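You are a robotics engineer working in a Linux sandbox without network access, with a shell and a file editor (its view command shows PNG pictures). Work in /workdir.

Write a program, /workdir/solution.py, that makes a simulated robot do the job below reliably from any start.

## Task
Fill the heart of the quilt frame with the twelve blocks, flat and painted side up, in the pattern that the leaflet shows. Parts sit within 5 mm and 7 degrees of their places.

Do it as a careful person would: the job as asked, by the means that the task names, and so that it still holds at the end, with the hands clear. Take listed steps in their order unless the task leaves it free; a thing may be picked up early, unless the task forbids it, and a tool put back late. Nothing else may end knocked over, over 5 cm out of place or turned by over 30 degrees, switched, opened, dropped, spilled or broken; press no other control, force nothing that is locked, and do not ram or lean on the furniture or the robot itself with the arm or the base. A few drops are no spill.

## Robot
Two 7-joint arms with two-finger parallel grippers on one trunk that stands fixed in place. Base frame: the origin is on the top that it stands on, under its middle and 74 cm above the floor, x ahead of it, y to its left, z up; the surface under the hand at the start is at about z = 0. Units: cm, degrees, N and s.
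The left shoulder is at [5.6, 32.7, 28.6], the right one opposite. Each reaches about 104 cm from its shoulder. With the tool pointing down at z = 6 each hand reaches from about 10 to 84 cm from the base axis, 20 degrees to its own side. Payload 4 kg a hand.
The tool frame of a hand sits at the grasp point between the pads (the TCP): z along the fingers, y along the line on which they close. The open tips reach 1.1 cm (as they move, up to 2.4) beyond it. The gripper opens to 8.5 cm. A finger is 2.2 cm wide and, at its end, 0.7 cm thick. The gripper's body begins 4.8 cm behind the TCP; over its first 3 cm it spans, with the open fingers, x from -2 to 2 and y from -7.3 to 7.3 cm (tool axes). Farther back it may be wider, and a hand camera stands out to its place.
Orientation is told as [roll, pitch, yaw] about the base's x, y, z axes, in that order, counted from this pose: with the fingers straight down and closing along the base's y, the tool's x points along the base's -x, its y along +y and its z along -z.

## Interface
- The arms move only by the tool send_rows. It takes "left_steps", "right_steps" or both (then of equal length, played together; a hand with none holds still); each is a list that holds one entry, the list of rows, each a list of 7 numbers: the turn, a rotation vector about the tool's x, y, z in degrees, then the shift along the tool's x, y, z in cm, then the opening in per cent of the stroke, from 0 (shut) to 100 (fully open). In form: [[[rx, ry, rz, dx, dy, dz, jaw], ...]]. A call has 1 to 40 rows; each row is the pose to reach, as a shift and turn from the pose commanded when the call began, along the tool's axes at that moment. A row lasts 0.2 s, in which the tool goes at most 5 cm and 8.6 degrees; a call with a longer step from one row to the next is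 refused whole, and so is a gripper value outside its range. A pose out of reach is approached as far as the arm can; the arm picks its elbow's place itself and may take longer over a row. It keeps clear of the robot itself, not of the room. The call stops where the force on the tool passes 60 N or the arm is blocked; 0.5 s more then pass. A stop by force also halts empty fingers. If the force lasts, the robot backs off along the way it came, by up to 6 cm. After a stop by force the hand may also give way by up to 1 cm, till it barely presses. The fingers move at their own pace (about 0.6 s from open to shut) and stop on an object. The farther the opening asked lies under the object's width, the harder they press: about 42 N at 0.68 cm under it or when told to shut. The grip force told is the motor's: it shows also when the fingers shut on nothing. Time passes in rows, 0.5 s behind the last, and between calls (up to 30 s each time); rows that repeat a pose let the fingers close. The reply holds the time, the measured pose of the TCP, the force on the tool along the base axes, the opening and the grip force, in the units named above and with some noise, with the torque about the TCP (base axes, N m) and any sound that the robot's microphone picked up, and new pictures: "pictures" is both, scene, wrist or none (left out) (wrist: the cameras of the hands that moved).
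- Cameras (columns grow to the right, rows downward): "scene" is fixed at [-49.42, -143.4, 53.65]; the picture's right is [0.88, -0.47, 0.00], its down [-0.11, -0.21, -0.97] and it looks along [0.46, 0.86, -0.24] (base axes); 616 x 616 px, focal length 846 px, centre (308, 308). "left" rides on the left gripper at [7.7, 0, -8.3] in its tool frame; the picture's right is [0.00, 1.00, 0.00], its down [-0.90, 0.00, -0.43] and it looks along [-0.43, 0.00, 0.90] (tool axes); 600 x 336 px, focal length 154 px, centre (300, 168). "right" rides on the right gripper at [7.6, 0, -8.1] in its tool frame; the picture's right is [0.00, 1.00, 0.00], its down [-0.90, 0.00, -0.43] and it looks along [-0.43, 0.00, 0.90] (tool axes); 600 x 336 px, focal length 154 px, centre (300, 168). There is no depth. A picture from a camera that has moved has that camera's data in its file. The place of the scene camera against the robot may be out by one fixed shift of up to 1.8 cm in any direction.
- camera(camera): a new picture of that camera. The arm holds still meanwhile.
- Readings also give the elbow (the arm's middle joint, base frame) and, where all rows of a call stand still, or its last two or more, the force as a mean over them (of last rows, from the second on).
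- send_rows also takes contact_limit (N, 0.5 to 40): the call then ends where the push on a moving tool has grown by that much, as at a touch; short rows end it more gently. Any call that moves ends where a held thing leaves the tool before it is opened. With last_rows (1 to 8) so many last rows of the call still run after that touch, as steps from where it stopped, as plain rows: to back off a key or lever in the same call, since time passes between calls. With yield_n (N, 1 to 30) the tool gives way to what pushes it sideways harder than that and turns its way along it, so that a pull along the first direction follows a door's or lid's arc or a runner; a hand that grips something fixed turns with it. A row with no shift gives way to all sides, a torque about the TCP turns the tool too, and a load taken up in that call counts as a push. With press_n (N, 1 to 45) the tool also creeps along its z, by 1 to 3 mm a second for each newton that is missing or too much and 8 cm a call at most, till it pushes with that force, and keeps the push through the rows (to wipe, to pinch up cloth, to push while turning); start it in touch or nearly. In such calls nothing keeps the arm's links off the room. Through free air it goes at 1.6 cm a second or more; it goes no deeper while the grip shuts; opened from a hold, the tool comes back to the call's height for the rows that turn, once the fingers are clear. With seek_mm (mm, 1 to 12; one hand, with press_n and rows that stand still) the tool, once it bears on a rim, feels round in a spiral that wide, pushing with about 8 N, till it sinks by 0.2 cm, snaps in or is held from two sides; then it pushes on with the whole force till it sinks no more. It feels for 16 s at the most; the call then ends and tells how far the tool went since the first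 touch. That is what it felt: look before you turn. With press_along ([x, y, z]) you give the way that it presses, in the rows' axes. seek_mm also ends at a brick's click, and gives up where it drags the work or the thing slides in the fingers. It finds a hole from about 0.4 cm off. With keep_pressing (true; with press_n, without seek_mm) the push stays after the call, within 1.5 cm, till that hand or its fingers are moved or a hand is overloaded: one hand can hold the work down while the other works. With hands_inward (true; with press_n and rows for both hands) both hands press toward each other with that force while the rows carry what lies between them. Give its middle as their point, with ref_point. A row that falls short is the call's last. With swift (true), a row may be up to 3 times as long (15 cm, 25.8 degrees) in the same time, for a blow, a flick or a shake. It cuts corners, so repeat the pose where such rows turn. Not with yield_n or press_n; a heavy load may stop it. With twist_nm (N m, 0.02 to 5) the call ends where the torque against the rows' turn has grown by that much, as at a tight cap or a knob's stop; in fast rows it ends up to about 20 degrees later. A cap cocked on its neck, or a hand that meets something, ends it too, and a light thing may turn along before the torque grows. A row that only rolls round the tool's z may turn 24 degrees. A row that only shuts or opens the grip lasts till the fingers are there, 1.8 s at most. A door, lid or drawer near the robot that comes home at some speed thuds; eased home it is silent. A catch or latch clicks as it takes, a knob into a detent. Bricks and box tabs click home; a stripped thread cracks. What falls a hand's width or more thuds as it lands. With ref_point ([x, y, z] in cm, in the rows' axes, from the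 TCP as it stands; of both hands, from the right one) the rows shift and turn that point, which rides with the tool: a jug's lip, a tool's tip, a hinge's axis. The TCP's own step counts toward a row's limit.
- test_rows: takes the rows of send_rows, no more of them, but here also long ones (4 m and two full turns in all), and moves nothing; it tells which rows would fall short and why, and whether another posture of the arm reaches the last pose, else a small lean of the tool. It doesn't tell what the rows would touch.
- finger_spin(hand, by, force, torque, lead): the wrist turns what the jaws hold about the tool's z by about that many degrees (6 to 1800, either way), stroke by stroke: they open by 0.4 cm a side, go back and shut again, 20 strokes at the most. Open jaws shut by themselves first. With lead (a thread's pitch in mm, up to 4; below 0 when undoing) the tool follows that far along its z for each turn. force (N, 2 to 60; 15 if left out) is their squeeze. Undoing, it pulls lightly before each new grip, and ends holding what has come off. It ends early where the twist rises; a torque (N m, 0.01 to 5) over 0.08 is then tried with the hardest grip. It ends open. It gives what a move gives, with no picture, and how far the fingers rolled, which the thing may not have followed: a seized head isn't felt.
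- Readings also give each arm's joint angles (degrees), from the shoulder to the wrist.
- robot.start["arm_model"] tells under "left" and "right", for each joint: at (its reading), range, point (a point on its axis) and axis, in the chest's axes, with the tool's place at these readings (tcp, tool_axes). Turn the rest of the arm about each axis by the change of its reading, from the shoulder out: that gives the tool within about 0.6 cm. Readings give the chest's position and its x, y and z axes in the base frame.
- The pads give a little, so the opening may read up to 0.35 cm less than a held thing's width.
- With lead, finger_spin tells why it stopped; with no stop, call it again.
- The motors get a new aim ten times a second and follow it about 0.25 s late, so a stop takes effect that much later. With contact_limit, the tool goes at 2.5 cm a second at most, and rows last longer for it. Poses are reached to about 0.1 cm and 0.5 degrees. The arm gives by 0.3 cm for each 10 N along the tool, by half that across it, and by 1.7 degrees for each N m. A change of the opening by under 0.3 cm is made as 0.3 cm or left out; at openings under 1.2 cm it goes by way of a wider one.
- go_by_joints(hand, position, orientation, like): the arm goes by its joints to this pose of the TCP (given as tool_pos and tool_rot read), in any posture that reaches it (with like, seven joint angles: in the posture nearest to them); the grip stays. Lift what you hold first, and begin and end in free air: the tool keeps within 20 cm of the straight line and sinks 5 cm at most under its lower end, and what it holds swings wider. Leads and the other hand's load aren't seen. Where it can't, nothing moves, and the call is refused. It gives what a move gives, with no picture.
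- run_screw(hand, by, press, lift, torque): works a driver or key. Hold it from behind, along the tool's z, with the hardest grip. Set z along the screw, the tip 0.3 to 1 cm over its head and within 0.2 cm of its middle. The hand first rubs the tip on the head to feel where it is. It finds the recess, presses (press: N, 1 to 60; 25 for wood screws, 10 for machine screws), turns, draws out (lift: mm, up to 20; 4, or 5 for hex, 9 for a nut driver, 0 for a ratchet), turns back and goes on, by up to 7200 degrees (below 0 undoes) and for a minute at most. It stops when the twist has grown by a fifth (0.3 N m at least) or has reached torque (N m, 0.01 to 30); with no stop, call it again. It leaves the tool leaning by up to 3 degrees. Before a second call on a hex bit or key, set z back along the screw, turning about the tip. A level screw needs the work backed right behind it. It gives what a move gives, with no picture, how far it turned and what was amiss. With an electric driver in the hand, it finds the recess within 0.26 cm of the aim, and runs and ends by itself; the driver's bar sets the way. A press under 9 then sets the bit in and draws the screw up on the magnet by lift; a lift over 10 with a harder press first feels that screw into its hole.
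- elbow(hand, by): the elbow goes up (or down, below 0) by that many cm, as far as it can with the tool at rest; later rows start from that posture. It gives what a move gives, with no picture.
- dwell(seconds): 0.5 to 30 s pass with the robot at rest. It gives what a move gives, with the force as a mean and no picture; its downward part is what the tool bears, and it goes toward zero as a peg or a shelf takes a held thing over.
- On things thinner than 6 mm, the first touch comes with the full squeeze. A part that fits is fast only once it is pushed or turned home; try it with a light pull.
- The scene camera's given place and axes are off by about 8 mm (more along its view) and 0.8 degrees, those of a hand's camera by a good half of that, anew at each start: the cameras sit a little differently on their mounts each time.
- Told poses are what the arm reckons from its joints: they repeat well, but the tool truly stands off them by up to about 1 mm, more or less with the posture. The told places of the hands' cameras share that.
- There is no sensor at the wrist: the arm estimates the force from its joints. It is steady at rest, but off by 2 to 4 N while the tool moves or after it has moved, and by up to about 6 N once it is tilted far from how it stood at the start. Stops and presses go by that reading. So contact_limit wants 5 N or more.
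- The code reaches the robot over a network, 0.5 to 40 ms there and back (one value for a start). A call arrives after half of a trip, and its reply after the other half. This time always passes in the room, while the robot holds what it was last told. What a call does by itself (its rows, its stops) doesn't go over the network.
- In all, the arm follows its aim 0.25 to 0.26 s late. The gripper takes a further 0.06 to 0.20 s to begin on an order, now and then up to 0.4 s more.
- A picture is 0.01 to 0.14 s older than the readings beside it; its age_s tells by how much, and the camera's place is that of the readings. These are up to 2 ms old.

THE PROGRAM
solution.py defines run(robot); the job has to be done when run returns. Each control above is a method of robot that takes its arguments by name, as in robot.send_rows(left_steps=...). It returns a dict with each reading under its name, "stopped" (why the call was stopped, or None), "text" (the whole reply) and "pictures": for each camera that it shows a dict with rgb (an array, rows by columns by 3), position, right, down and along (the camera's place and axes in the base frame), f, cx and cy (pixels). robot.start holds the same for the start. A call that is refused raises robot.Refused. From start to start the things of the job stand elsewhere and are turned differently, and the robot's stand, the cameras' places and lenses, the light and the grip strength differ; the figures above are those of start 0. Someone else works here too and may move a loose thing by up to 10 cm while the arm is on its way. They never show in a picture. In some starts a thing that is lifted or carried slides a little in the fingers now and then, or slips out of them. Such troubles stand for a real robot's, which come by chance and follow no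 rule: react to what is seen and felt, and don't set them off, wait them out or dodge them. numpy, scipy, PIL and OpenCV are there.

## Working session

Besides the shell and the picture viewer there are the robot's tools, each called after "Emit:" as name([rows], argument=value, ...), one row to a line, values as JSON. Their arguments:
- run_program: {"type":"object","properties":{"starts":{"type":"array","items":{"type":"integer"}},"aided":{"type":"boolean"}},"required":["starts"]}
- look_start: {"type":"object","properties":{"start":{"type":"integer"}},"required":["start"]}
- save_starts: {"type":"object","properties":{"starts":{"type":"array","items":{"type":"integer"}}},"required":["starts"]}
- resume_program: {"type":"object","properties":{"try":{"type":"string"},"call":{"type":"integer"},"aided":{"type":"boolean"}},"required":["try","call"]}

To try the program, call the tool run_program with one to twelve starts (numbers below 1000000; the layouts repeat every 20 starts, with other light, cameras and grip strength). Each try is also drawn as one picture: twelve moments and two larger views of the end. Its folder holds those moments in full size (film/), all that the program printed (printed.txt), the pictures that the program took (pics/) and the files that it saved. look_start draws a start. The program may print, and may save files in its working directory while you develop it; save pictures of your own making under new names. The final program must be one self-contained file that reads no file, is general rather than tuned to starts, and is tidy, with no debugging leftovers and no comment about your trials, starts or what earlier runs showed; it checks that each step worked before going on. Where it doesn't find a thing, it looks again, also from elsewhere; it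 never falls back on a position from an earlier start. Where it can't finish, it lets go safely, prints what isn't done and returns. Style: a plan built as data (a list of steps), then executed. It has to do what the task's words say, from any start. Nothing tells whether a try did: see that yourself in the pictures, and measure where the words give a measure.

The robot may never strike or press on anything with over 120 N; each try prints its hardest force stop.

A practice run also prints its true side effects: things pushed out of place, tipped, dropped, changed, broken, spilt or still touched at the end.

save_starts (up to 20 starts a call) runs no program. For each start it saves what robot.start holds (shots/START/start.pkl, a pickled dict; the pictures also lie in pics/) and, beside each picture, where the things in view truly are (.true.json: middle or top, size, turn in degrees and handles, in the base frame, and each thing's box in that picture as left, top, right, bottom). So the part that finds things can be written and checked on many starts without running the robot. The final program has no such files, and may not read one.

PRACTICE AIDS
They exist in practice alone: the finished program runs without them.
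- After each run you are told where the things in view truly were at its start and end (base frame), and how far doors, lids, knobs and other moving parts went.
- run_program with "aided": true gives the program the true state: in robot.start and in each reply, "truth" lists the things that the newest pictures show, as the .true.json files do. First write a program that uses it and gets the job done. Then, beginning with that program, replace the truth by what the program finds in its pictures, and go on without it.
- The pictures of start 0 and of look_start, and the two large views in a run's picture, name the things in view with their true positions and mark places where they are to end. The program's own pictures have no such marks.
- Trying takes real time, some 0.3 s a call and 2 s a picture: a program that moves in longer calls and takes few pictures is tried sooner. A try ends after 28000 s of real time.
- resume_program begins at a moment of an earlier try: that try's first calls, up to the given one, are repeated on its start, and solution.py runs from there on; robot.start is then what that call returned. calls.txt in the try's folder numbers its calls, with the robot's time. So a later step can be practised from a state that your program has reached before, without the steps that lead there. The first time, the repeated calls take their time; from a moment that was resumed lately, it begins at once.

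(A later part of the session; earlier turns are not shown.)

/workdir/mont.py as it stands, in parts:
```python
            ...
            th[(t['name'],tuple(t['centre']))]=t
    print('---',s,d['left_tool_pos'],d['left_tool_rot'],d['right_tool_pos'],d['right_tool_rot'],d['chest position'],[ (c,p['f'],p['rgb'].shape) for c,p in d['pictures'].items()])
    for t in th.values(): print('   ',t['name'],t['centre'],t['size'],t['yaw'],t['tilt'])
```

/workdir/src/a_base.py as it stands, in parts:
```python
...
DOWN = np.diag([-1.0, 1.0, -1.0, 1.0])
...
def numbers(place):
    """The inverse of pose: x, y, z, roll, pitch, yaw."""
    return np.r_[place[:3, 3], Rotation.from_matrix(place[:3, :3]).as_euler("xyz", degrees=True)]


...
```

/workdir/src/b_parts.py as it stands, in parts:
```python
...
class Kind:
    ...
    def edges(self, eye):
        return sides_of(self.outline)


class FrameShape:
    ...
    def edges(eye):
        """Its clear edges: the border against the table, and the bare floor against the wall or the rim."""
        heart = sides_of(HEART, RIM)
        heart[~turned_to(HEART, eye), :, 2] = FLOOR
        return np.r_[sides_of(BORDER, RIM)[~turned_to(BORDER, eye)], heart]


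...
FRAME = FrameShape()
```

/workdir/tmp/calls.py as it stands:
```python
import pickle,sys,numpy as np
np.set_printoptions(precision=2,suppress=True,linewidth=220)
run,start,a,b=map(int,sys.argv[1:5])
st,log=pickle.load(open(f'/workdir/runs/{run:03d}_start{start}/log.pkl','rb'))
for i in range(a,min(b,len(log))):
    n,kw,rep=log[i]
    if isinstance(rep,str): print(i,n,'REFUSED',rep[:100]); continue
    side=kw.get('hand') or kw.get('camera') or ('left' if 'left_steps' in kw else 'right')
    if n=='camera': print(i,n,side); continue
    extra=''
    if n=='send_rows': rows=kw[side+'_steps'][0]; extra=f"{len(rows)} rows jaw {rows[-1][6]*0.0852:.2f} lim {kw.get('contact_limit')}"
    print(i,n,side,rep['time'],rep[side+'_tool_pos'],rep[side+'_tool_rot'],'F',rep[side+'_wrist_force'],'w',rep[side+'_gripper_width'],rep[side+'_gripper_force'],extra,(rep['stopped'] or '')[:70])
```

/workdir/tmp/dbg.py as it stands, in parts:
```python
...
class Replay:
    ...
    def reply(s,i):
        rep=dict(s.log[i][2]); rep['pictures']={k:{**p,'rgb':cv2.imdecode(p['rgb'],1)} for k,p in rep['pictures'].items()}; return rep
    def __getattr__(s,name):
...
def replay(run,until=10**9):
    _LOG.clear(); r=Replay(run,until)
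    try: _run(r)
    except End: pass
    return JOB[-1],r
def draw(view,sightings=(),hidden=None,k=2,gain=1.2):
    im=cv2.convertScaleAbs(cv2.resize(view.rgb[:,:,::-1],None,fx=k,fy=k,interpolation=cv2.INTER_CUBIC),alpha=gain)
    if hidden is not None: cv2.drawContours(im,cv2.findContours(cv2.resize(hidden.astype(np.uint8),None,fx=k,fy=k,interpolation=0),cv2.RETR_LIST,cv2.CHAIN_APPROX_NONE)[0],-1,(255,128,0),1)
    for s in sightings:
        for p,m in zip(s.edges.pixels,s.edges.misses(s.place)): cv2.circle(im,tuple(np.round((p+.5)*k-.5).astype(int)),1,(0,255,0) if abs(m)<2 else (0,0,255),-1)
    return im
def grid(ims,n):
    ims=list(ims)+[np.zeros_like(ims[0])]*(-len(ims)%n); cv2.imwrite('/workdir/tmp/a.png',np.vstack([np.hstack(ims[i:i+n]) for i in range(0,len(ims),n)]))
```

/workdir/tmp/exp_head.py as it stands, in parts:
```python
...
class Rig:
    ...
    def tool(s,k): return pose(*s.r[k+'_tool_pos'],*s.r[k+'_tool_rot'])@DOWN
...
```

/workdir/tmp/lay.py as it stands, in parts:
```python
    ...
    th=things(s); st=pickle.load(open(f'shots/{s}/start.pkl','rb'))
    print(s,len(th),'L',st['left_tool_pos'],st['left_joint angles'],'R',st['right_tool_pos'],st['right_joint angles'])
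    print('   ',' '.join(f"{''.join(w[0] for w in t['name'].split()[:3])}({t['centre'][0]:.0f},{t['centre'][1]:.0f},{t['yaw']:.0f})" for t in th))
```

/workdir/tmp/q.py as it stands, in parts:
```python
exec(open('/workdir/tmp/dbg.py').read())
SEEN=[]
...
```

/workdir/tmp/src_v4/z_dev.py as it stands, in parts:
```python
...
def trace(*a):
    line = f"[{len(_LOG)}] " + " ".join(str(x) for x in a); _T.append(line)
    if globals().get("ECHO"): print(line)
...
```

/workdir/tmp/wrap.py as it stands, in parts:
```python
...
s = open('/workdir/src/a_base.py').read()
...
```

Emit:
run_program(starts=[57,52,54])

```text
start 57: the program ran to its end; ended at 739 s after 344 calls; force stops 1, the hardest at 60 N; side effects: none; picture: runs/023_start57/film.png
truly, at the start (base frame, cm): quilt frame middle [33.1, 20.3, 1.8], turned -81.0 degrees; pink long wedge block middle [33.3, -8.7, 0.9], turned -177.0 degrees; pink long wedge block middle [34.9, 59.2, 0.9], turned -150.0 degrees; teal wide slant block middle [40.3, 43.9, 0.9], turned -77.0 degrees; teal wide slant block middle [42.4, -18.9, 0.9], turned 145.0 degrees; red short wedge block middle [20.7, -20.4, 0.9], turned 108.0 degrees; red short wedge block middle [26.0, 48.4, 0.9], turned -98.0 degrees; pink slim slant block middle [13.5, 12.2, 0.9], turned 117.0 degrees; red square block middle [58.6, 50.0, 0.9], turned 57.0 degrees; white square block middle [48.4, -6.1, 0.9], turned 79.0 degrees; white square block middle [16.5, 41.5, 0.9], turned -133.0 degrees; red square block middle [29.4, -20.0, 0.9], turned 23.0 degrees; leaflet middle [58.2, 20.5, 13.3], turned -90.0 degrees; white arrow feather middle [35.0, -30.1, 0.5], turned 8.0 degrees; brown arrow head middle [23.9, -31.3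, 0.5], turned -15.0 degrees
truly, at the end (base frame, cm): quilt frame middle [33.1, 20.3, 1.8], turned -81.0 degrees; pink long wedge block middle [31.2, 16.4, 3.5], turned -36.0 degrees; pink long wedge block middle [30.1, 23.5, 3.5], turned -126.0 degrees; teal wide slant block middle [35.8, 25.4, 3.5], turned -36.0 degrees; teal wide slant block middle [37.2, 16.2, 3.5], turned -126.0 degrees; red short wedge block middle [36.4, 29.3, 3.5], turned -36.0 degrees; red short wedge block middle [39.0, 12.9, 3.5], turned -126.0 degrees; pink slim slant block middle [39.4, 25.1, 3.5], turned 99.0 degrees; pink slim slant block middle [40.7, 18.1, 3.5], turned 100.0 degrees; red square block middle [31.8, 20.1, 3.5], turned -36.0 degrees; white square block middle [34.5, 18.1, 3.5], turned 144.0 degrees; white square block middle [33.8, 22.8, 3.5], turned -126.0 degrees; red square block middle [36.5, 20.8, 3.5], turned 54.0 degrees; leaflet middle [58.2, -56.5, 13.3], turned -90.0 degrees; round sign middle [30.8, -56.5, 2.1], turned -90.0 degrees; leaflet middle [58.2, 20.5, 13.3], turned -90.0 degrees
All twelve blocks lie in the heart.
cpu 97

start 52: the program ran to its end; ended at 1335 s after 604 calls; force stops 0; side effects: none; picture: runs/023_start52/film.png
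truly, at the start (base frame, cm): quilt frame middle [34.4, 6.7, 1.8], turned -86.0 degrees; pink long wedge block middle [42.0, -20.3, 0.9], turned 9.0 degrees; pink long wedge block middle [41.9, 22.9, 0.9], turned -179.0 degrees; teal wide slant block middle [34.1, 38.3, 0.9], turned 90.0 degrees; teal wide slant block middle [26.8, -18.5, 0.9], turned 21.0 degrees; red short wedge block middle [32.7, -27.5, 0.9], turned 169.0 degrees; red short wedge block middle [56.3, 47.1, 0.9], turned 17.0 degrees; pink slim slant block middle [46.0, -35.8, 0.9], turned -11.0 degrees; pink slim slant block middle [61.4, 35.2, 0.9], turned 51.0 degrees; red square block middle [11.7, 19.4, 0.9], turned 137.0 degrees; white square block middle [17.8, -31.0, 0.9], turned -81.0 degrees; white square block middle [25.1, 28.3, 0.9], turned 162.0 degrees; red square block middle [49.0, -28.9, 0.9], turned -103.0 degrees; leaflet middle [61.3, 1.9, 13.3], turned -90.0 degrees
truly, at the end (base frame, cm): quilt frame middle [34.4, 6.7, 1.8], turned -86.0 degrees; pink long wedge block middle [32.2, 3.0, 3.5], turned -41.0 degrees; teal wide slant block middle [37.5, 11.7, 3.5], turned -41.0 degrees; teal wide slant block middle [38.2, 2.1, 3.5], turned 50.0 degrees; red short wedge block middle [38.4, 15.3, 3.5], turned -40.0 degrees; red short wedge block middle [39.7, -1.4, 3.5], turned -131.0 degrees; pink slim slant block middle [41.2, 10.9, 3.5], turned 95.0 degrees; pink slim slant block middle [41.8, 3.5, 3.5], turned -86.0 degrees; red square block middle [37.8, 7.0, 3.5], turned 48.0 degrees; white square block middle [35.7, 4.4, 3.5], turned 49.0 degrees; white arrow shaft middle [35.8, -54.0, 1.2], turned 0.0 degrees; white arrow feather middle [40.0, -45.1, 0.5], turned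 8.0 degrees; brown arrow head middle [28.9, -46.3, 0.5], turned -15.0 degrees; round sign middle [35.8, -71.5, 2.1], turned -90.0 degrees; leaflet middle [63.2, -71.5, 13.3], turned -90.0 degrees
Setback: the pink long wedge block has left the fingers.
Setback: the fingers shut to 2.24 cm on the white square block.
Setback: the fingers shut to 2.28 cm on the teal wide slant block.
Setback: the fingers shut to 2.28 cm on the teal wide slant block.
Setback: the fingers shut to 2.28 cm on the teal wide slant block.
Setback: the fingers shut to 2.28 cm on the teal wide slant block.
Setback: the fingers shut to 2.28 cm on the red short wedge block.
Setback: the fingers shut to 2.28 cm on the red short wedge block.
Setback: the pink slim slant block has left the fingers.
Setback: the pink slim slant block has left the fingers.
All twelve blocks lie in the heart.
cpu 120

start 54: the program ran to its end; ended at 554 s after 309 calls; force stops 0; side effects: none; picture: runs/023_start54/film.png
truly, at the start (base frame, cm): quilt frame middle [36.1, 34.8, 1.8], turned -83.0 degrees; pink long wedge block middle [17.6, 9.6, 0.9], turned 18.0 degrees; pink long wedge block middle [32.7, 54.6, 0.9], turned 178.0 degrees; teal wide slant block middle [33.6, 67.6, 0.9], turned 112.0 degrees; teal wide slant block middle [16.9, 26.8, 0.9], turned -167.0 degrees; red short wedge block middle [43.4, 2.7, 0.9], turned 43.0 degrees; red short wedge block middle [11.6, 65.1, 0.9], turned -51.0 degrees; pink slim slant block middle [32.1, 0.5, 0.9], turned -87.0 degrees; pink slim slant block middle [46.2, 72.1, 0.9], turned 93.0 degrees; red square block middle [53.4, 66.2, 0.9], turned 148.0 degrees; white square block middle [28.9, 14.2, 0.9], turned 117.0 degrees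; white square block middle [22.2, 65.6, 0.9], turned -41.0 degrees; red square block middle [40.2, 16.7, 0.9], turned 66.0 degrees; leaflet middle [61.4, 26.7, 13.3], turned -87.0 degrees; white arrow feather middle [40.0, -15.1, 0.5], turned 8.0 degrees; brown arrow head middle [28.9, -16.3, 0.5], turned -15.0 degrees
truly, at the end (base frame, cm): quilt frame middle [36.1, 34.8, 1.8], turned -83.0 degrees; pink long wedge block middle [34.0, 30.9, 3.5], turned -38.0 degrees; pink long wedge block middle [33.3, 38.0, 3.5], turned -128.0 degrees; teal wide slant block middle [39.1, 39.8, 3.5], turned 141.0 degrees; teal wide slant block middle [40.0, 30.5, 3.5], turned 52.0 degrees; red short wedge block middle [39.8, 43.5, 3.5], turned -39.0 degrees; red short wedge block middle [41.7, 27.2, 3.5], turned -128.0 degrees; pink slim slant block middle [42.8, 39.2, 3.5], turned -84.0 degrees; pink slim slant block middle [43.6, 32.1, 3.5], turned 99.0 degrees; red square block middle [39.5, 35.2, 3.5], turned 142.0 degrees; white square block middle [36.9, 37.3, 3.5], turned 142.0 degrees; white square block middle [37.4, 32.6, 3.5], turned -128.0 degrees; red square block middle [34.9, 34.7, 3.5], turned 52.0 degrees; leaflet middle [61.4, 26.7, 13.3], turned -87.0 degrees; brown arrow shaft middle [35.8, -59.0, 1.2], turned 0.0 degrees; round sign middle [35.8, -41.5, 2.1], turned -90.0 degrees
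Setback: the pink long wedge block has left the fingers.
All twelve blocks lie in the heart.
cpu 37
```

```bash
cd /workdir && cp tmp/final_022.py solution.py; echo 57; grep -n -E 'STOPPED|slide|slid|press|TEXT|POSTURE' runs/023_start57/trace.txt | grep -v -E 'press -?0\.[01]' | cut -c1-220; echo 52; grep -E 'STOPPED|slide|TEXT|POSTURE|fetch|block |stray|retrieve|gripped|search' runs/023_start52/trace.txt | cut -c1-170 | sed -E 's/ \[[^]]*\] \[[^]]*\]$//' | sed -n 14,100p
```

```text
57
2:[1] POSTURE OFF [-5.35  2.12 -2.34 -0.05 -2.42 -1.02  4.1 ]
26:[42] slide left [34.84 59.19  1.81] [0. 0. 0.] [ 0. -8.  0.] lean 25 [-23.  29.   0. 124.  49.  34.  55.]
28:[46] slid [ 0.03 -7.99 -0.02]
33:[61] POSTURE OFF [ 2.01 -0.99  3.24 -0.   -3.39 -0.85  4.01]
188:[252] slide left [ 8.01 43.43  1.81] [ 2.36  0.1  -0.  ] [12.12  7.    0.  ] lean 40 [   1.   41.   48.  137.  -11.   49. -136.]
190:[256] slid [12.08  7.08 -0.27]
191:[264] POSTURE OFF [ 4.34 -0.19  5.1   0.14 -1.47 -0.05  1.84]
193:[267] slide left [ 9.2  44.24  1.81] [0. 0. 0.] [12.12 -7.    0.  ] lean 40 [ -12.   42.   48.  135.  -13.   52. -138.]
195:[271] STOPPED send_rows stopped in row 5 (left hand): the force on the tool passed its limit at 60 N (the readings are from after the stop); the commanded pose is now the measured one
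196:[271] slid [ 0.97 -0.53 -0.01]
199:[286] slide left [ 9.6  43.74  1.8 ] [0. 0. 0.] [13.52 -3.62  0.  ] lean 40 [ -11.   42.   48.  135.  -13.   52. -138.]
201:[290] slid [13.31 -3.6  -0.04]
52
[69] fetch red square right lean 0 cost 54
[72] block red square [ 48.97 -28.78  76.64] off [ 0.02 -0.01  0.18] agree 1.00 35 doubt [0.01 0.02 0.58]
[75] gripped 3.32 [ 0.   -0.04 -0.05  0.    0.    0.04]
[90] fetch white square right lean 10 cost 70
[93] block white square [ 25.04  28.35 161.36] off [ 0.02  0.06 -0.16] agree 1.00 34 doubt [0.01 0.01 0.6 ]
[96] gripped 3.32 [-0.01 -0.02 -0.04 -0.19 -0.1  -0.04]
[111] fetch white square left lean 20 cost 169
[115] POSTURE OFF [ 1.61 -0.84  5.04  0.12 -4.16  1.65  1.56]
[116] block white square [ 17.82 -30.8  -80.03] off [-0.09  0.15  1.61] agree 1.00 36 doubt [0.01 0.02 0.57]
[119] gripped 2.24 [-0.05  0.04 -0.15 -0.11  0.1  -0.02]
[125] POSTURE OFF [ 2.1  -1.34  6.78 -0.23 -5.5   1.68  2.18]
[126] stray white square [ 17.82 -30.8 ] None
[126] fetch white square left lean 10 cost 148
[128] block white square [ 17.81 -31.56  98.55] off [ 0.39  0.13 -0.54] agree 1.00 35 doubt [0.01 0.02 0.58]
[131] gripped 3.28 [ 0.04 -0.01  0.04 -0.21 -0.   -0.04]
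[133] POSTURE OFF [ 4.22 -1.24  6.2  -0.13 -3.69  2.28  3.52]
[146] fetch red square right lean 10 cost 82
[148] POSTURE OFF [ 6.26  1.35  3.29  0.08  1.63 -0.74 -3.4 ]
[151] block red square [11.66 19.42 47.32] off [ 0.27  0.03 -1.92] agree 1.00 34 doubt [0.01 0.01 0.62]
[154] gripped 3.32 [-0.02 -0.01  0.04 -0.19 -0.2  -0.08]
[169] fetch teal wide slant left lean 0 cost 70
[174] block teal wide slant [  27.15  -18.31 -157.75] off [-0.58 -0.08  0.04] agree 0.98 58 doubt [0.02 0.01 0.18]
[177] gripped 2.28 [-0.03 -0.13 -0.28  0.   -0.1   0.25]
[183] POSTURE OFF [ 2.68 -0.87  4.31 -0.17 -2.83  0.86  2.73]
[186] POSTURE OFF [ 4.96  1.05  2.69  0.08  1.33 -0.74 -2.8 ]
[188] stray teal wide slant [ 27.15 -18.31] None
[188] fetch teal wide slant left lean 0 cost 70
[192] block teal wide slant [ 26.55 -18.11  21.43] off [-0.38 -0.04  1.42] agree 0.98 58 doubt [0.02 0.01 0.17]
[195] gripped 2.28 [-0.    0.08 -0.29 -0.2   0.    0.23]
[199] POSTURE OFF [ 2.39 -0.67  4.54  0.02 -3.38  0.75  2.38]
[204] POSTURE OFF [ 4.26  0.95  2.29  0.08  1.13 -0.54 -2.7 ]
[206] stray teal wide slant [ 26.55 -18.11] None
[206] fetch teal wide slant left lean 0 cost 80
[210] block teal wide slant [  26.87  -17.73 -159.  ] off [-0.27  0.09  1.37] agree 0.98 58 doubt [0.02 0.01 0.17]
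[213] gripped 2.28 [-0.02 -0.14 -0.27 -0.1  -0.1   0.  ]
[219] POSTURE OFF [ 3.33 -0.9   5.18  0.04 -3.32  0.84  2.95]
[222] POSTURE OFF [ 4.86  1.15  2.49 -0.02  1.33 -0.54 -3.1 ]
[224] stray teal wide slant [ 26.87 -17.73] None
[224] fetch teal wide slant left lean 0 cost 81
[227] POSTURE OFF [ 2.11 -1.18  4.12 -0.01 -3.23  1.39  2.29]
[228] block teal wide slant [ 26.33 -17.53  21.75] off [-0.35 -0.07  0.6 ] agree 0.98 58 doubt [0.02 0.01 0.17]
[231] gripped 2.28 [-0.05  0.18 -0.31 -0.2   0.1   0.25]
[242] stray teal wide slant [ 26.33 -17.53] None
[242] fetch teal wide slant left lean 10 cost 83
[245] POSTURE OFF [ 3.52 -0.94  6.2   0.05 -5.33  0.45  4.26]
[246] block teal wide slant [  26.19  -17.35 -157.97] off [0.15 0.02 1.57] agree 0.98 58 doubt [0.02 0.01 0.17]
[249] gripped 3.32 [ 0.04  0.04 -0.03  0.09 -0.1   0.03]
[251] POSTURE OFF [ 3.75 -1.08  5.85 -0.08 -5.01  0.58  4.29]
[264] fetch teal wide slant left lean 10 cost 140
[266] block teal wide slant [32.18 38.88 82.66] off [-1.09  0.75 -7.91] agree 0.14 58 doubt [0.05 0.06 0.68]
[267] POSTURE OFF [ 4.57 -1.73  6.32  0.05 -3.48  1.01  4.12]
[271] POSTURE OFF [ 6.2  -2.08  8.46 -0.12 -4.79  1.84  5.42]
[272] stray teal wide slant
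[272] retrieve left width 3.27411254969543 lean 11 to [38.4 26.8  5.   0.   0.  90. ] cost 88
[273] POSTURE OFF [ 3.78 -1.07  5.34 -0.06 -5.81  0.69  6.52]
[276] gripped 3.32 [ 0.04 -0.05  0.02 -0.12  0.18  0.01]
[278] POSTURE OFF [ 4.48 -1.41  6.59 -0.13 -6.02  0.46  6.56]
[279] STOPPED send_rows stopped in row 22 (left hand): the force on the tool changed by as much as was asked; the commanded pose now lies on the row's line, as far along 
[283] POSTURE OFF [ 4.27 -1.41  6.   -0.18 -3.5   1.09  3.37]
[285] POSTURE OFF [ 5.59 -1.83  8.36 -0.28 -5.34  1.84  4.89]
[287] POSTURE OFF [ 2.13 -2.46  4.68 -0.09 -3.42  2.5   3.52]
[289] stray teal wide slant
[289] retrieve left width 3.27411254969543 lean 12 to [ 38.4 -14.8   5.    0.    0.  -45. ] cost 86
[293] gripped 3.32 [ 0.   -0.04 -0.01 -0.12  0.01 -0.17]
[297] STOPPED send_rows stopped in row 22 (left hand): the force on the tool changed by as much as was asked; the commanded pose now lies on the row's line, as far along 
[306] POSTURE OFF [ 5.86  1.55  2.99 -0.02  1.63 -0.64 -3.5 ]
[308] stray teal wide slant [ 38.45 -14.79] None
[308] fetch teal wide slant right lean 0 cost 48
[311] block teal wide slant [ 38.33 -14.95 -45.38] off [ 0.03 -0.01 -0.19] agree 0.98 59 doubt [0.02 0.01 0.17]
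[314] gripped 3.32 [-0.02 -0.01  0.05  0.1   0.1  -0.08]
[333] POSTURE OFF [ 1.99  2.85 -1.48 -0.16  3.88 -0.79 -4.78]
[334] slide left [55.28 46.91  1.79] [0. 0. 0.] [ -7.   -12.12   0.  ] lean 25 [-151.  -55. -122.   94.  -27.   46.  120.]
[341] POSTURE OFF [ 4.16 -1.32  5.7  -0.03 -2.93  0.95  3.24]
[343] POSTURE OFF [ 5.16 -1.69  7.67 -0.38 -4.7   1.83  4.09]
[345] POSTURE OFF [ 2.47 -1.88  5.33 -0.22 -4.06  2.23  3.  ]
[346] stray red short wedge
[346] retrieve left width 3.2741125496954284 lean 4 to [36.  28.8  5.   0.   0.   0. ] cost 81
[351] gripped 3.32 [-0.03  0.01  0.02 -0.15  0.07 -0.1 ]
[353] POSTURE OFF [ 3.66 -0.97  4.55 -0.03 -3.07  1.05  3.  ]
[354] STOPPED send_rows stopped in row 21 (left hand): the force on the tool changed by as much as was asked; the commanded pose now lies on the row's line, as far along 
[358] POSTURE OFF [ 4.53 -1.63  6.53 -0.07 -3.67  1.14  3.86]
[360] POSTURE OFF [ 5.91 -1.89  8.62 -0.15 -5.21  1.83  4.99]
[362] POSTURE OFF [ 2.68 -2.69  4.95 -0.05 -3.28  2.45  3.42]
[364] stray red short wedge [35.98 28.77] None
[364] fetch red short wedge left lean 0 cost 69
[365] POSTURE OFF [ 2.72 -2.53  4.76 -0.09 -3.26  2.85  3.73]
[366] block red short wedge [36.65 28.63  0.78] off [0.24 0.04 3.96] agree 1.00 43 doubt [0.02 0.01 0.3 ]
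```

```bash
cd /workdir && grep -E 'calibrated|room|frame' runs/023_start52/trace.txt | cut -c1-200 | head -32; grep -h calibrated runs/023_start5[47]/trace.txt runs/019*/trace.txt | awk '{k=$3} {a[NR]=$0} END{for(i=1;i<=NR;i++) print a[i]}' | sed -n '3~3p' | cut -c1-150 | head -24; python3 tmp/calls.py 23 52 173 181 | cut -c1-260
```

```text
[0] room [69.  49.4] [array([52.4,  1.2,  0. ]), array([ 53.6, -73.2,  -1. ])] [ 34.4   6.8 -88. ] 0
[3] room [69.  49.4] [array([52.4,  1.2,  0. ]), array([ 53.6, -73.2,  -1. ])] [ 34.4   6.8 -88. ] 0
[5] room [69.  49.4] [array([52.4,  1.2,  0. ]), array([ 53.6, -73.2,  -1. ])] [ 34.4   6.8 -88. ] 0
[7] room [69.  49.4] [array([52.4,  2. , -1. ]), array([ 53.6, -73.2,  -1. ])] [ 34.4   6.8 -88. ] 0
[7] calibrated right [-0.13 -0.27  0.15 -0.09  0.27 -0.08] [0.02 0.01 0.01 0.04 0.03 0.04] [(True, 3)] 10
[7] calibrated right [-0.15 -0.27  0.16 -0.1   0.3  -0.12] [0.01 0.01 0.01 0.03 0.02 0.04] [(True, 3)] 11
[7] calibrated right [-0.15 -0.28  0.16 -0.11  0.3  -0.12] [0.01 0.01 0.01 0.03 0.02 0.04] [(True, 3)] 10
[10] room [74.2 49.4] [array([52. ,  1.6,  0. ]), array([ 53.6, -72.8,  -1. ])] [ 34.41   6.71 -86.  ] 0
[12] room [74.2 50.2] [array([52.,  2.,  0.]), array([ 53.6, -72.8,  -1. ])] [ 34.41   6.71 -86.  ] 0
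[14] room [74.2 50.2] [array([52.,  2.,  0.]), array([ 53.6, -72.8,  -1. ])] [ 34.41   6.71 -86.  ] 0
[14] calibrated left [ 0.02  0.39 -0.19  0.55  0.3  -0.94] [0.01 0.02 0.01 0.03 0.02 0.04] [(True, 3)] 8
[14] calibrated left [ 0.03  0.37 -0.21  0.5   0.26 -0.91] [0.01 0.01 0.01 0.03 0.02 0.04] [(True, 3)] 10
[14] calibrated left [ 0.03  0.37 -0.21  0.5   0.26 -0.91] [0.01 0.01 0.01 0.03 0.02 0.04] [(True, 3)] 10
[14] room [74.2 51. ] [array([52. ,  2.4,  0. ]), array([ 53.6, -72.8,  -1. ])] [ 34.63   7.01 -84.48] 0
[14] frame [-0.01 -0.05  0.    0.01  0.03 -0.02] doubt [0.01 0.01 0.04] agree 0.97 254
[24] frame [ 0.28 -0.27  0.02 -0.1  -0.03 -1.48] doubt [0.   0.   0.02] agree 1.00 331
[37] frame [ 0.01  0.03 -0.01 -0.08 -0.04 -0.  ] doubt [0.   0.   0.02] agree 1.00 343
[45] frame [ 0.02 -0.05 -0.01 -0.06 -0.08  0.  ] doubt [0.01 0.   0.03] agree 0.97 270
[47] frame [-0.07  0.07  0.01 -0.02  0.    0.02] doubt [0.01 0.02 0.07] agree 0.99 102
[56] frame [ 0.04 -0.03 -0.   -0.08 -0.06 -0.03] doubt [0.   0.   0.02] agree 0.98 325
[69] frame [ 0.    0.01  0.02 -0.05 -0.04 -0.01] doubt [0.   0.   0.02] agree 0.99 329
[78] frame [ 0.02  0.01  0.04 -0.03 -0.02 -0.  ] doubt [0.   0.   0.02] agree 1.00 341
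[90] frame [-0.04 -0.    0.   -0.07 -0.04 -0.01] doubt [0.   0.   0.02] agree 1.00 351
[99] frame [ 0.   -0.01  0.01 -0.06 -0.01  0.03] doubt [0.   0.   0.02] agree 1.00 264
[111] frame [-0.01 -0.01 -0.01 -0.05 -0.03 -0.02] doubt [0.   0.   0.02] agree 1.00 247
[134] frame [-0.03 -0.11  0.03 -0.21  0.63  1.43] doubt [0.   0.   0.02] agree 1.00 306
[146] frame [-0.    0.02  0.01 -0.17  0.67  0.01] doubt [0.   0.   0.02] agree 1.00 322
[157] frame [ 0.05  0.09 -0.01 -0.05 -0.04 -1.44] doubt [0.   0.   0.02] agree 1.00 262
[169] frame [ 0.01 -0.   -0.01 -0.05 -0.05  0.01] doubt [0.   0.   0.02] agree 1.00 247
[252] frame [ 0.1  -0.22 -0.02  0.16  0.29  1.49] doubt [0.01 0.   0.02] agree 1.00 287
[264] frame [ 0.01  0.04 -0.03  0.12  0.29  0.01] doubt [0.01 0.   0.02] agree 0.99 288
[317] frame [-0.19  0.2  -0.02 -0.1   0.01 -1.5 ] doubt [0.   0.01 0.02] agree 0.99 251
[7] calibrated right [-0.25  0.39 -0.33  0.29 -0.28  0.18] [0.01 0.01 0.01 0.02 0.02 0.03] [(True, 3)] 10
[15] calibrated left [-0.02  0.17  0.82 -0.23  0.53 -0.31] [0.02 0.02 0.01 0.03 0.03 0.04] [(True, 3)] 10
[7] calibrated right [-0.09  0.39  0.54 -0.19 -0.42 -0.45] [0.01 0.01 0.01 0.02 0.02 0.04] [(True, 3)] 9
[15] calibrated left [ 0.03 -0.36  0.84 -0.1   0.04 -0.07] [0.01 0.02 0.01 0.03 0.03 0.05] [(True, 3)] 10
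[7] calibrated right [ 0.24  0.14 -0.23 -0.1   0.03  0.51] [0.01 0.01 0.01 0.03 0.02 0.03] [(True, 3)] 11
[14] calibrated left [ 0.36  0.5   0.43  0.02  0.12 -0.22] [0.01 0.01 0.01 0.02 0.02 0.03] [(True, 3)] 9
[7] calibrated right [ 0.12 -0.34 -0.57 -0.26 -0.18 -0.54] [0.02 0.01 0.01 0.03 0.03 0.04] [(True, 3)] 12
[14] calibrated left [ 0.28  0.29 -1.18 -0.14  0.33 -0.05] [0.01 0.01 0.01 0.03 0.02 0.03] [(True, 3)] 8
[7] calibrated right [ 0.27  0.21  0.47 -0.03  0.08 -0.38] [0.01 0.01 0.01 0.03 0.02 0.03] [(True, 3)] 10
[14] calibrated left [ 0.42 -0.2   0.78 -0.36  0.21 -0.49] [0.01 0.01 0.01 0.02 0.02 0.03] [(True, 3)] 12
[7] calibrated right [ 0.4   0.2   0.4  -0.4  -0.43  0.41] [0.01 0.01 0.01 0.02 0.02 0.03] [(True, 3)] 11
[14] calibrated left [ 0.17 -0.18  0.13 -0.09 -0.   -0.1 ] [0.01 0.01 0.01 0.02 0.02 0.03] [(True, 3)] 12
[7] calibrated right [-0.17  0.22  1.58 -0.16  0.09 -0.77] [0.01 0.01 0.01 0.02 0.02 0.03] [(True, 3)] 9
[15] calibrated left [-0.03 -0.35 -0.38 -0.42  0.11 -0.16] [0.02 0.02 0.01 0.03 0.03 0.04] [(True, 3)] 10
[7] calibrated right [-0.27  0.27 -0.44  0.05  0.01 -0.08] [0.01 0.01 0.01 0.02 0.02 0.03] [(True, 3)] 11
[14] calibrated left [-0.34  0.24 -0.61  0.49  0.36  0.37] [0.01 0.01 0.01 0.03 0.02 0.03] [(True, 3)] 7
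[7] calibrated right [ 0.6   0.43 -1.15 -0.46  0.22  0.12] [0.02 0.01 0.01 0.03 0.03 0.04] [(True, 3)] 11
[15] calibrated left [-0.11  0.42  1.09  0.51  0.16  0.06] [0.02 0.02 0.01 0.03 0.03 0.05] [(True, 3)] 8
[7] calibrated right [ 0.03 -0.17 -1.03  0.08  0.06  0.41] [0.02 0.01 0.01 0.03 0.02 0.04] [(True, 3)] 11
[14] calibrated left [ 0.43 -0.21 -1.46 -0.28 -0.16  0.72] [0.01 0.01 0.01 0.03 0.02 0.04] [(True, 3)] 10
173 camera left
174 send_rows left 360.0 [27.13, -18.32, 5.07] [0.1, 0.0, 22.0] F [-1.5, 0.6, 1.8] w 4.68 0.0 3 rows jaw 4.67 lim None 
175 send_rows left 361.5 [27.18, -18.32, 3.57] [0.1, 0.0, 22.0] F [-1.3, 0.9, 1.0] w 4.68 0.1 5 rows jaw 4.67 lim 8 
176 send_rows left 363.2 [27.22, -18.42, 3.88] [0.0, -0.1, 22.0] F [-0.6, -0.9, 4.9] w 2.28 0.0 4 rows jaw 2.27 lim None 
177 send_rows left 365.3 [27.22, -18.42, 3.88] [0.2, -0.1, 22.0] F [-0.6, -0.6, 0.0] w 4.68 0.1 4 rows jaw 4.67 lim None 
178 send_rows left 366.6 [27.12, -18.28, 5.44] [0.1, -0.1, 22.0] F [-1.2, 0.6, -0.4] w 4.68 0.0 4 rows jaw 4.67 lim None 
179 send_rows left 367.9 [27.14, -18.28, 8.11] [0.1, 0.0, 22.0] F [-0.8, -0.7, 0.9] w 4.68 0.1 2 rows jaw 4.67 lim None 
180 go_by_joints left 370.0 [33.17, -10.34, 15.04] [-0.1, 0.0, 0.1] F [-1.3, 0.7, 0.8] w 4.68 0.0  
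```

```bash
cd /workdir && cat > tmp/c52.py <<'EOF'
exec(open('/workdir/tmp/dbg.py').read())
G=[]
_cal=calibrate
def calibrate(camera,groups):
    d=_cal(camera,groups); G.append((camera,groups)); return d
job,r=replay((23,52),15)
left=job.arms[0]
cam,groups=G[-1]
views=[v for v in job.survey.overviews if v.camera is left.camera]
for v in views: print('view',numbers(v.tool@DOWN))
for i in (8,9,10,11,12,13):
    n,k,rep=r.log[i]; print(i,n,rep['time'],rep['left_tool_pos'],rep['left_tool_rot'],[p.get('age_s') for p in rep['pictures'].values()])
for g in groups:
    print('FRAME' if g[0].shape is FRAME else g[0].shape.name,[(views.index(s.edges.view),tuple(numbers(s.place)[[0,1,5]].round(2).tolist())) for s in g])
pickle.dump(0,open('/dev/null','wb'))
grid([draw(v,[s for g in groups for s in g if s.edges.view is v],k=1) for v in views[1:]],2)
EOF
OMP_NUM_THREADS=1 python3 tmp/c52.py
```

```text
view [24.31 28.75 30.54  0.2  -0.3   0.4 ]
view [  20.83   10.98   20.99   -0.12    0.06 -134.82]
view [ 36.99  19.41  16.    -0.05   0.03 135.12]
view [30.63  3.38 15.96  0.07  0.17 45.  ]
8 go_by_joints 34.9 [20.83, 11.08, 21.01] [-0.1, 0.1, -134.8] []Traceback (most recent call last):
  File "/workdir/tmp/c52.py", line 12, in <module>
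    n,k,rep=r.log[i]; print(i,n,rep['time'],rep['left_tool_pos'],rep['left_tool_rot'],[p.get('age_s') for p in rep['pictures'].values()])
                                ~~~^^^^^^^^
KeyError: 'time'
```

```bash
cd /workdir && sed -i "s/n,k,rep=r.log\[i\]; print(.*/n,k,rep=r.log[i]; print(i,n,rep.get('time'),rep.get('left_tool_pos'),rep.get('left_tool_rot'),k.get('position'),[p.get('age_s') for p in rep['pictures'].values()])/" tmp/c52.py && OMP_NUM_THREADS=1 python3 tmp/c52.py | tail -n +5
```

```text
8 go_by_joints 34.9 [20.83, 11.08, 21.01] [-0.1, 0.1, -134.8] [20.846505018830424, 11.094228244716653, 20.99999999999999] []
9 camera None None None None [0.041]
10 go_by_joints 42.6 [37.09, 19.47, 16.04] [0.0, 0.1, 135.1] [37.125127719645825, 19.4992415400121, 15.99999999999999] []
11 camera None None None None [0.033]
12 go_by_joints 46.4 [30.64, 3.36, 15.99] [0.1, 0.2, 45.0] [30.664682805437877, 3.3553490195931275, 16.000000000000014] []
13 camera None None None None [0.047]
red square [(3, (50.02, -28.17, 78.18)), (1, (49.9, -28.17, 78.66))]
pink long wedge [(3, (42.72, -19.75, 10.14)), (1, (42.67, -19.8, 9.47))]
white square [(1, (24.61, 28.54, -17.12)), (2, (24.71, 28.43, 72.65))]
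pink slim slant [(2, (61.16, 36.46, -127.69))]
FRAME [(2, (34.63, 7.01, -84.48)), (1, (34.48, 7.01, -84.53)), (3, (34.59, 7.01, -84.5))]
red square [(3, (11.5, 19.2, 49.24)), (1, (11.32, 19.19, 138.51))]
pink long wedge [(2, (41.75, 23.48, -177.26))]
red short wedge [(2, (54.16, 48.01, 18.8))]
pink slim slant [(1, (47.07, -34.97, 169.26))]
red short wedge [(1, (31.91, -26.79, 169.61))]
```

View /workdir/tmp/a.png

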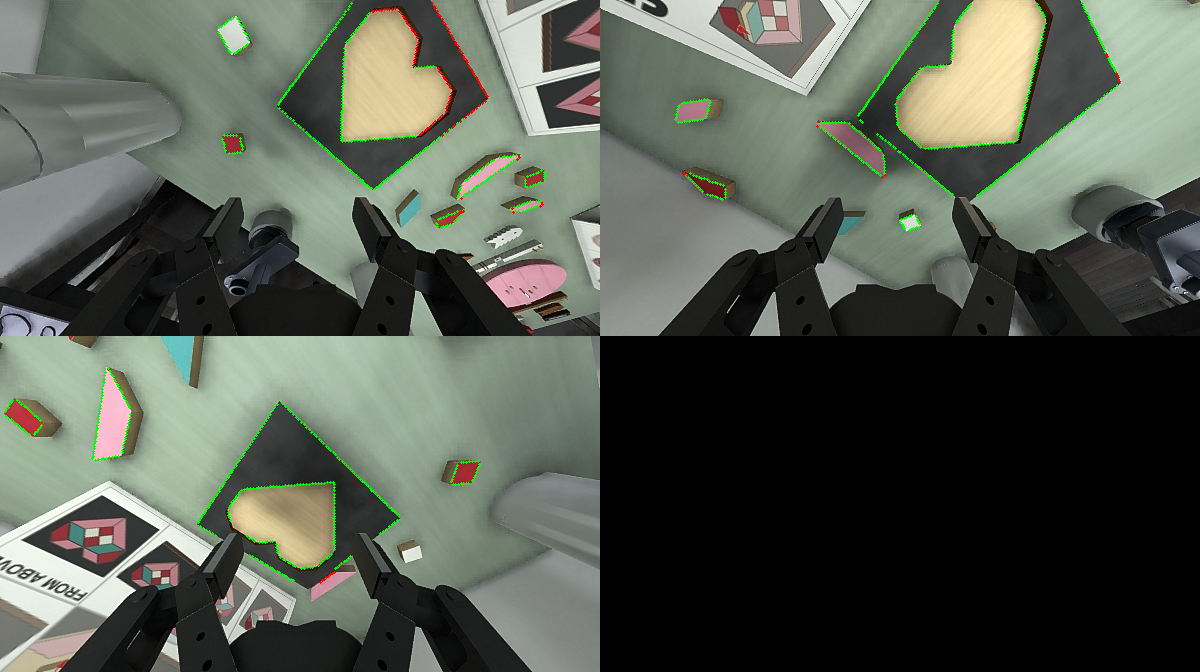

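```bash
cd /workdir && cat > tmp/press.py <<'EOF'
import glob,re,sys,numpy as np
for f in sorted(sum([glob.glob(f'/workdir/runs/{p}_*/trace.txt') for p in sys.argv[1:]],[])):
    side=None; P={'left':[],'right':[]}; M={'left':0,'right':0}
    for l in open(f):
        m=re.search(r'\] (fetch .*?|retrieve|slide) (left|right) ',l)
        if m: side=m[2]
        m=re.search(r'\] press (\S+)',l)
        if m: P[side].append(float(m[1]))
        if 'gripped 2.2' in l or 'gripped 1.' in l and 'slim' in l: M[side]+=0
    print(f.split('/')[-2],'L',' '.join('%.0f'%(100*p) for p in P['left']),'| R',' '.join('%.0f'%(100*p) for p in P['right']))
EOF
python3 tmp/press.py 023 019 016; grep -E 'gripped|load' runs/023_start52/trace.txt | cut -c1-90 | head -24;  python3 tmp/calls.py 23 52 116 122 | cut -c1-200; python3 tmp/calls.py 23 52 246 251 | cut -c1-200
```

```text
016_start24 L -8 -10 -6 -5 -13 -9 | R -4 -7 -7 -4 -9 -11
016_start30 L -2 -7 -13 -12 -13 | R -1 -1 -7 -0 -2 0 2 -3 1
016_start32 L 2 -4 -2 -1 0 -5 | R -5 -3 -6 -3 -3 -7 -6
016_start33 L -8 -6 -9 1 -3 -3 -7 | R -1 4 0 2 -3 3
016_start35 L -8 -9 -8 -6 -5 -6 -8 -6 -5 | R -1 -10 -4
016_start39 L -11 -8 -9 -6 -12 -8 -8 -11 | R -6 -2 1 -3 -4
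019_start20 L -6 -6 -8 -9 -2 -6 | R -6 -3 -3 -5 -5 -5 -3
019_start23 L -3 -5 -7 -12 -1 | R -9 -8 -5 -5 -8 -3 -4
019_start29 L -6 -5 -4 -7 -7 -7 -4 | R -12 -11 -11 -6 -9
019_start31 L -9 -6 -8 -5 -6 -16 -6 -13 -9 -14 -7 | R -8 -8 -8 -9 -5 -9 -9
019_start34 L -9 -8 -8 -7 -7 -8 -11 -7 -10 -8 | R -2 -4
019_start36 L -11 -10 -5 -7 -7 -7 -11 -9 | R -6 -4 -10 -3 -6 -1
019_start37 L -2 -6 -9 -8 -10 -7 -4 -3 -2 -5 | R -12 -10 -3 -11 -13
019_start38 L -3 -5 -8 -6 -6 -4 | R -10 -8 -11 -14 -10 -14
023_start52 L -14 -15 -12 -14 -10 -13 -9 | R -12 -10 -15 -13 -8 -5 -11 -8
023_start54 L -3 -10 -8 -13 -10 -10 -11 -11 -8 -10 -10 | R -9 -5
023_start57 L -2 -7 -8 -4 -6 -3 -7 -3 -2 -4 | R -9 -5 -10 -8 -11 -9
[21] gripped 3.32 [-0.02 -0.02  0.03  0.1  -0.2  -0.17]
[24] load [ 0.01 -0.1   0.12 -0.01 -0.41 -0.21] agree 0.99 74
[42] gripped 3.32 [ 0.03 -0.01  0.02 -0.   -0.1  -0.13]
[53] gripped 3.32 [ 0.01  0.01  0.02  0.   -0.2  -0.  ]
[56] load [-0.02  0.07  0.06  0.01 -0.2  -0.03] agree 1.00 72
[75] gripped 3.32 [ 0.   -0.04 -0.05  0.    0.    0.04]
[78] load [ 0.02  0.   -0.06 -0.   -0.05  0.  ] agree 1.00 25
[96] gripped 3.32 [-0.01 -0.02 -0.04 -0.19 -0.1  -0.04]
[99] load [-0.03 -0.    0.06  0.    0.03  0.05] agree 1.00 25
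[119] gripped 2.24 [-0.05  0.04 -0.15 -0.11  0.1  -0.02]
[131] gripped 3.28 [ 0.04 -0.01  0.04 -0.21 -0.   -0.04]
[134] load [-0.01 -0.    0.01  0.03 -0.31  0.25] agree 1.00 26
[154] gripped 3.32 [-0.02 -0.01  0.04 -0.19 -0.2  -0.08]
[157] load [ 0.05  0.   -0.08  0.    0.24  0.05] agree 1.00 25
[177] gripped 2.28 [-0.03 -0.13 -0.28  0.   -0.1   0.25]
[195] gripped 2.28 [-0.    0.08 -0.29 -0.2   0.    0.23]
[213] gripped 2.28 [-0.02 -0.14 -0.27 -0.1  -0.1   0.  ]
[231] gripped 2.28 [-0.05  0.18 -0.31 -0.2   0.1   0.25]
[249] gripped 3.32 [ 0.04  0.04 -0.03  0.09 -0.1   0.03]
[252] load [-0.04 -0.06 -0.07 -0.    0.7   0.28] agree 0.98 54
[276] gripped 3.32 [ 0.04 -0.05  0.02 -0.12  0.18  0.01]
[293] gripped 3.32 [ 0.   -0.04 -0.01 -0.12  0.01 -0.17]
[314] gripped 3.32 [-0.02 -0.01  0.05  0.1   0.1  -0.08]
[317] load [ 0.02  0.07  0.1   0.    0.01 -0.19] agree 1.00 54
116 send_rows left 230.6 [18.51, -30.61, 5.17] [0.0, -20.0, -170.2] F [-1.3, 1.3, 2.1] w 4.63 0.1 3 rows jaw 4.67 lim None 
117 send_rows left 232.3 [17.99, -30.81, 3.85] [0.1, -19.9, -170.3] F [-0.6, 1.1, 2.4] w 4.63 0.1 6 rows jaw 4.67 lim 8 
118 send_rows left 234.1 [18.0, -30.81, 3.99] [0.1, -19.9, -170.0] F [-0.5, 1.8, 4.3] w 2.24 0.2 4 rows jaw 2.27 lim None 
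119 send_rows left 235.6 [17.98, -30.78, 3.82] [0.1, -19.9, -170.0] F [-0.7, 1.3, 1.9] w 4.63 0.1 4 rows jaw 4.67 lim None 
120 send_rows left 236.7 [18.63, -30.72, 5.61] [0.1, -19.8, -170.0] F [-1.0, 0.8, 0.6] w 4.63 0.1 3 rows jaw 4.67 lim None 
121 send_rows left 237.9 [18.57, -30.65, 8.26] [0.1, -19.8, -169.9] F [-1.1, 2.3, 2.0] w 4.63 0.0 2 rows jaw 4.67 lim None 
246 send_rows left 543.1 [25.99, -17.44, 5.25] [-0.2, 9.9, -157.9] F [-0.8, 1.3, 1.4] w 4.68 0.1 3 rows jaw 4.67 lim None 
247 send_rows left 544.6 [26.14, -17.31, 3.74] [-0.2, 9.9, -158.0] F [-0.8, 0.9, 0.9] w 4.68 0.0 5 rows jaw 4.67 lim 8 
248 send_rows left 546.3 [26.24, -17.37, 3.79] [-0.1, 9.9, -158.0] F [-1.3, 1.1, 2.3] w 3.32 19.2 4 rows jaw 2.27 lim None 
249 send_rows left 547.6 [26.16, -17.39, 9.52] [-0.2, 9.9, -158.0] F [-0.8, 1.6, -1.3] w 3.32 18.4 4 rows jaw 2.27 lim None 
250 go_by_joints left 549.4 [38.32, 2.24, 9.47] [0.1, 10.1, -130.8] F [-1.5, 0.8, -0.8] w 3.32 19.4  
```

```bash
cd /workdir && sed -n 173,178p runs/023_start52/calls.txt; cat > solution.py <<'EOF'
import numpy as np, cv2
def run(robot):
    def show(tag,r): print(tag,r['left_tool_pos'],r['left_tool_rot'],r['left_wrist_force'],r['left_gripper_width'],r['left_gripper_force'],(r['stopped'] or '')[:30])
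    def go(tag,rows,**k):
        r=robot.send_rows(left_steps=[rows],**k); show(tag,r); return r
    def pic(n): cv2.imwrite(n+'.png',robot.camera(camera='left')['pictures']['left']['rgb'][:,:,::-1])
    show('start',robot.start); pic('p0')
    for i,w in enumerate((4.0,3.6,3.2,2.27)):
        go('w%.1f'%w,[[0,0,0,0,0,0,w/0.0852]]*4); pic('p%d'%(i+1))
    go('open',[[0,0,0,0,0,0,55]]*4)
    go('up',[[0,0,0,0,0,-1.5,55],[0,0,0,0,0,-3,55]])
    go('shut',[[0,0,0,0,0,0,0]]*4)
    go('down',[[0,0,0,0,0,1,0],[0,0,0,0,0,2,0]])
    for i in range(8): go('block',[[0,0,0,0,0,0.12,0]]*3)
    go('up',[[0,0,0,0,0,-1,0],[0,0,0,0,0,-2,0],[0,0,0,0,3.5,-2,0],[0,0,0,0,3.5,0,0],[0,0,0,0,3.5,0.9,0]])
    for i in range(8): go('table',[[0,0,0,0,0,0.12,0]]*3)
EOF
```

```text
173 358.8 s go_by_joints
174 358.8 s camera
175 360.0 s send_rows
176 361.5 s send_rows
177 363.2 s send_rows
178 365.3 s send_rows
```

Emit:
resume_program(try="023_start52", call=176)

```text
start 52: the program ran to its end; ended at 392 s after 30 calls; force stops 0; side effects: none; picture: runs/024_start52/film.png
truly, at the start (base frame, cm): quilt frame middle [34.4, 6.7, 1.8], turned -86.0 degrees; pink long wedge block middle [42.0, -20.3, 0.9], turned 9.0 degrees; pink long wedge block middle [41.9, 22.9, 0.9], turned -179.0 degrees; teal wide slant block middle [34.1, 38.3, 0.9], turned 90.0 degrees; teal wide slant block middle [26.8, -18.5, 0.9], turned 21.0 degrees; red short wedge block middle [32.7, -27.5, 0.9], turned 169.0 degrees; red short wedge block middle [56.3, 47.1, 0.9], turned 17.0 degrees; pink slim slant block middle [46.0, -35.8, 0.9], turned -11.0 degrees; pink slim slant block middle [61.4, 35.2, 0.9], turned 51.0 degrees; red square block middle [11.7, 19.4, 0.9],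 turned 137.0 degrees; white square block middle [17.8, -31.0, 0.9], turned -81.0 degrees; white square block middle [25.1, 28.3, 0.9], turned 162.0 degrees; red square block middle [49.0, -28.9, 0.9], turned -103.0 degrees; leaflet middle [61.3, 1.9, 13.3], turned -90.0 degrees
truly, at the end (base frame, cm): quilt frame middle [34.4, 6.7, 1.8], turned -86.0 degrees; pink long wedge block middle [32.2, 3.0, 3.5], turned -40.0 degrees; pink long wedge block middle [31.7, 10.1, 3.5], turned -131.0 degrees; teal wide slant block middle [34.1, 38.3, 0.9], turned 90.0 degrees; teal wide slant block middle [26.7, -18.2, 0.9], turned 21.0 degrees; red short wedge block middle [32.7, -27.5, 0.9], turned 169.0 degrees; pink slim slant block middle [46.0, -35.8, 0.9], turned -11.0 degrees; white square block middle [35.4, 9.3, 3.5], turned -41.0 degrees; red square block middle [33.1, 6.6, 3.5], turned -41.0 degrees; white arrow shaft middle [35.8, -54.0, 1.2], turned 0.0 degrees; white arrow feather middle [40.0, -45.1, 0.5], turned 8.0 degrees; brown arrow head middle [28.9, -46.3, 0.5], turned -15.0 degrees; round sign middle [35.8, -71.5, 2.1], turned -90.0 degrees; leaflet middle [63.2, -71.5, 13.3], turned -90.0 degrees; leaflet middle [61.3, 1.9, 13.3], turned -90.0 degrees
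start [27.16, -18.28, 3.59] [0.1, 0.0, 22.0] [-1.3, 0.9, 1.0] 4.68 0.0 
w4.0 [27.17, -18.28, 3.59] [0.1, 0.0, 22.0] [-1.5, 0.9, 1.1] 3.96 0.0 
w3.6 [27.16, -18.28, 3.59] [0.1, 0.0, 22.0] [-1.6, 0.8, 1.3] 3.56 0.1 
w3.2 [27.19, -18.33, 3.67] [0.1, 0.0, 22.0] [-1.6, 0.9, 3.1] 3.21 1.5 
w2.3 [27.23, -18.4, 3.9] [0.1, -0.1, 22.0] [-1.3, 0.3, 6.0] 2.24 0.4 
open [27.22, -18.39, 3.9] [0.2, -0.1, 22.0] [-1.2, -0.1, 0.5] 4.72 0.2 
up [27.1, -18.3, 6.65] [0.2, -0.1, 22.0] [-0.8, 1.7, 0.3] 4.72 0.1 
shut [27.16, -18.32, 6.62] [0.2, -0.1, 22.0] [-0.8, 1.2, 0.6] 0.0 16.5 
down [27.13, -18.31, 4.6] [0.2, -0.1, 22.0] [-0.7, 1.2, 2.5] 0.0 16.5 
block [27.11, -18.31, 4.5] [0.2, -0.1, 22.0] [-0.3, 1.2, 2.2] 0.0 16.1 
block [27.13, -18.28, 4.39] [0.2, -0.1, 22.0] [-0.2, 1.3, 1.9] 0.0 16.2 
block [27.11, -18.32, 4.28] [0.2, -0.1, 22.0] [0.0, 1.3, 2.1] 0.0 16.5 
block [27.12, -18.31, 4.09] [0.2, -0.1, 22.0] [-0.1, 0.6, 1.5] 0.0 16.1 
block [27.13, -18.33, 3.96] [0.2, -0.1, 22.0] [0.0, 0.6, 1.7] 0.0 16.1 
block [27.12, -18.32, 3.86] [0.2, -0.1, 22.0] [-0.3, 1.3, 2.4] 0.0 16.5 
block [27.11, -18.32, 3.86] [0.2, -0.2, 22.0] [-0.6, 2.0, 5.0] 0.0 12.3 
block [27.11, -18.32, 3.85] [0.2, -0.2, 22.0] [-1.1, 2.8, 6.8] 0.0 12.1 
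up [25.8, -15.07, 2.76] [0.2, -0.1, 22.0] [-2.0, 0.6, 2.2] 0.0 16.0 
table [25.82, -15.06, 2.62] [0.2, -0.1, 22.0] [-2.1, 0.5, 1.9] 0.0 16.3 
table [25.81, -15.08, 2.52] [0.2, -0.1, 22.0] [-2.3, 1.0, 1.8] 0.0 15.8 
table [25.81, -15.05, 2.42] [0.2, -0.1, 22.0] [-1.7, 0.8, 1.9] 0.0 16.4 
table [25.8, -15.04, 2.3] [0.2, -0.1, 22.0] [-1.0, 0.6, 2.0] 0.0 16.3 
table [25.8, -15.05, 2.12] [0.2, -0.1, 22.0] [-0.7, 0.0, 1.7] 0.0 16.5 
table [25.81, -15.08, 2.08] [0.1, -0.1, 22.0] [-0.7, -0.2, 3.2] 0.0 15.9 
table [25.81, -15.08, 2.08] [0.2, -0.2, 22.0] [-1.0, 1.0, 6.2] 0.0 15.9 
table [25.81, -15.08, 2.08] [0.2, -0.2, 22.0] [-1.5, 1.5, 8.0] 0.0 16.3
```

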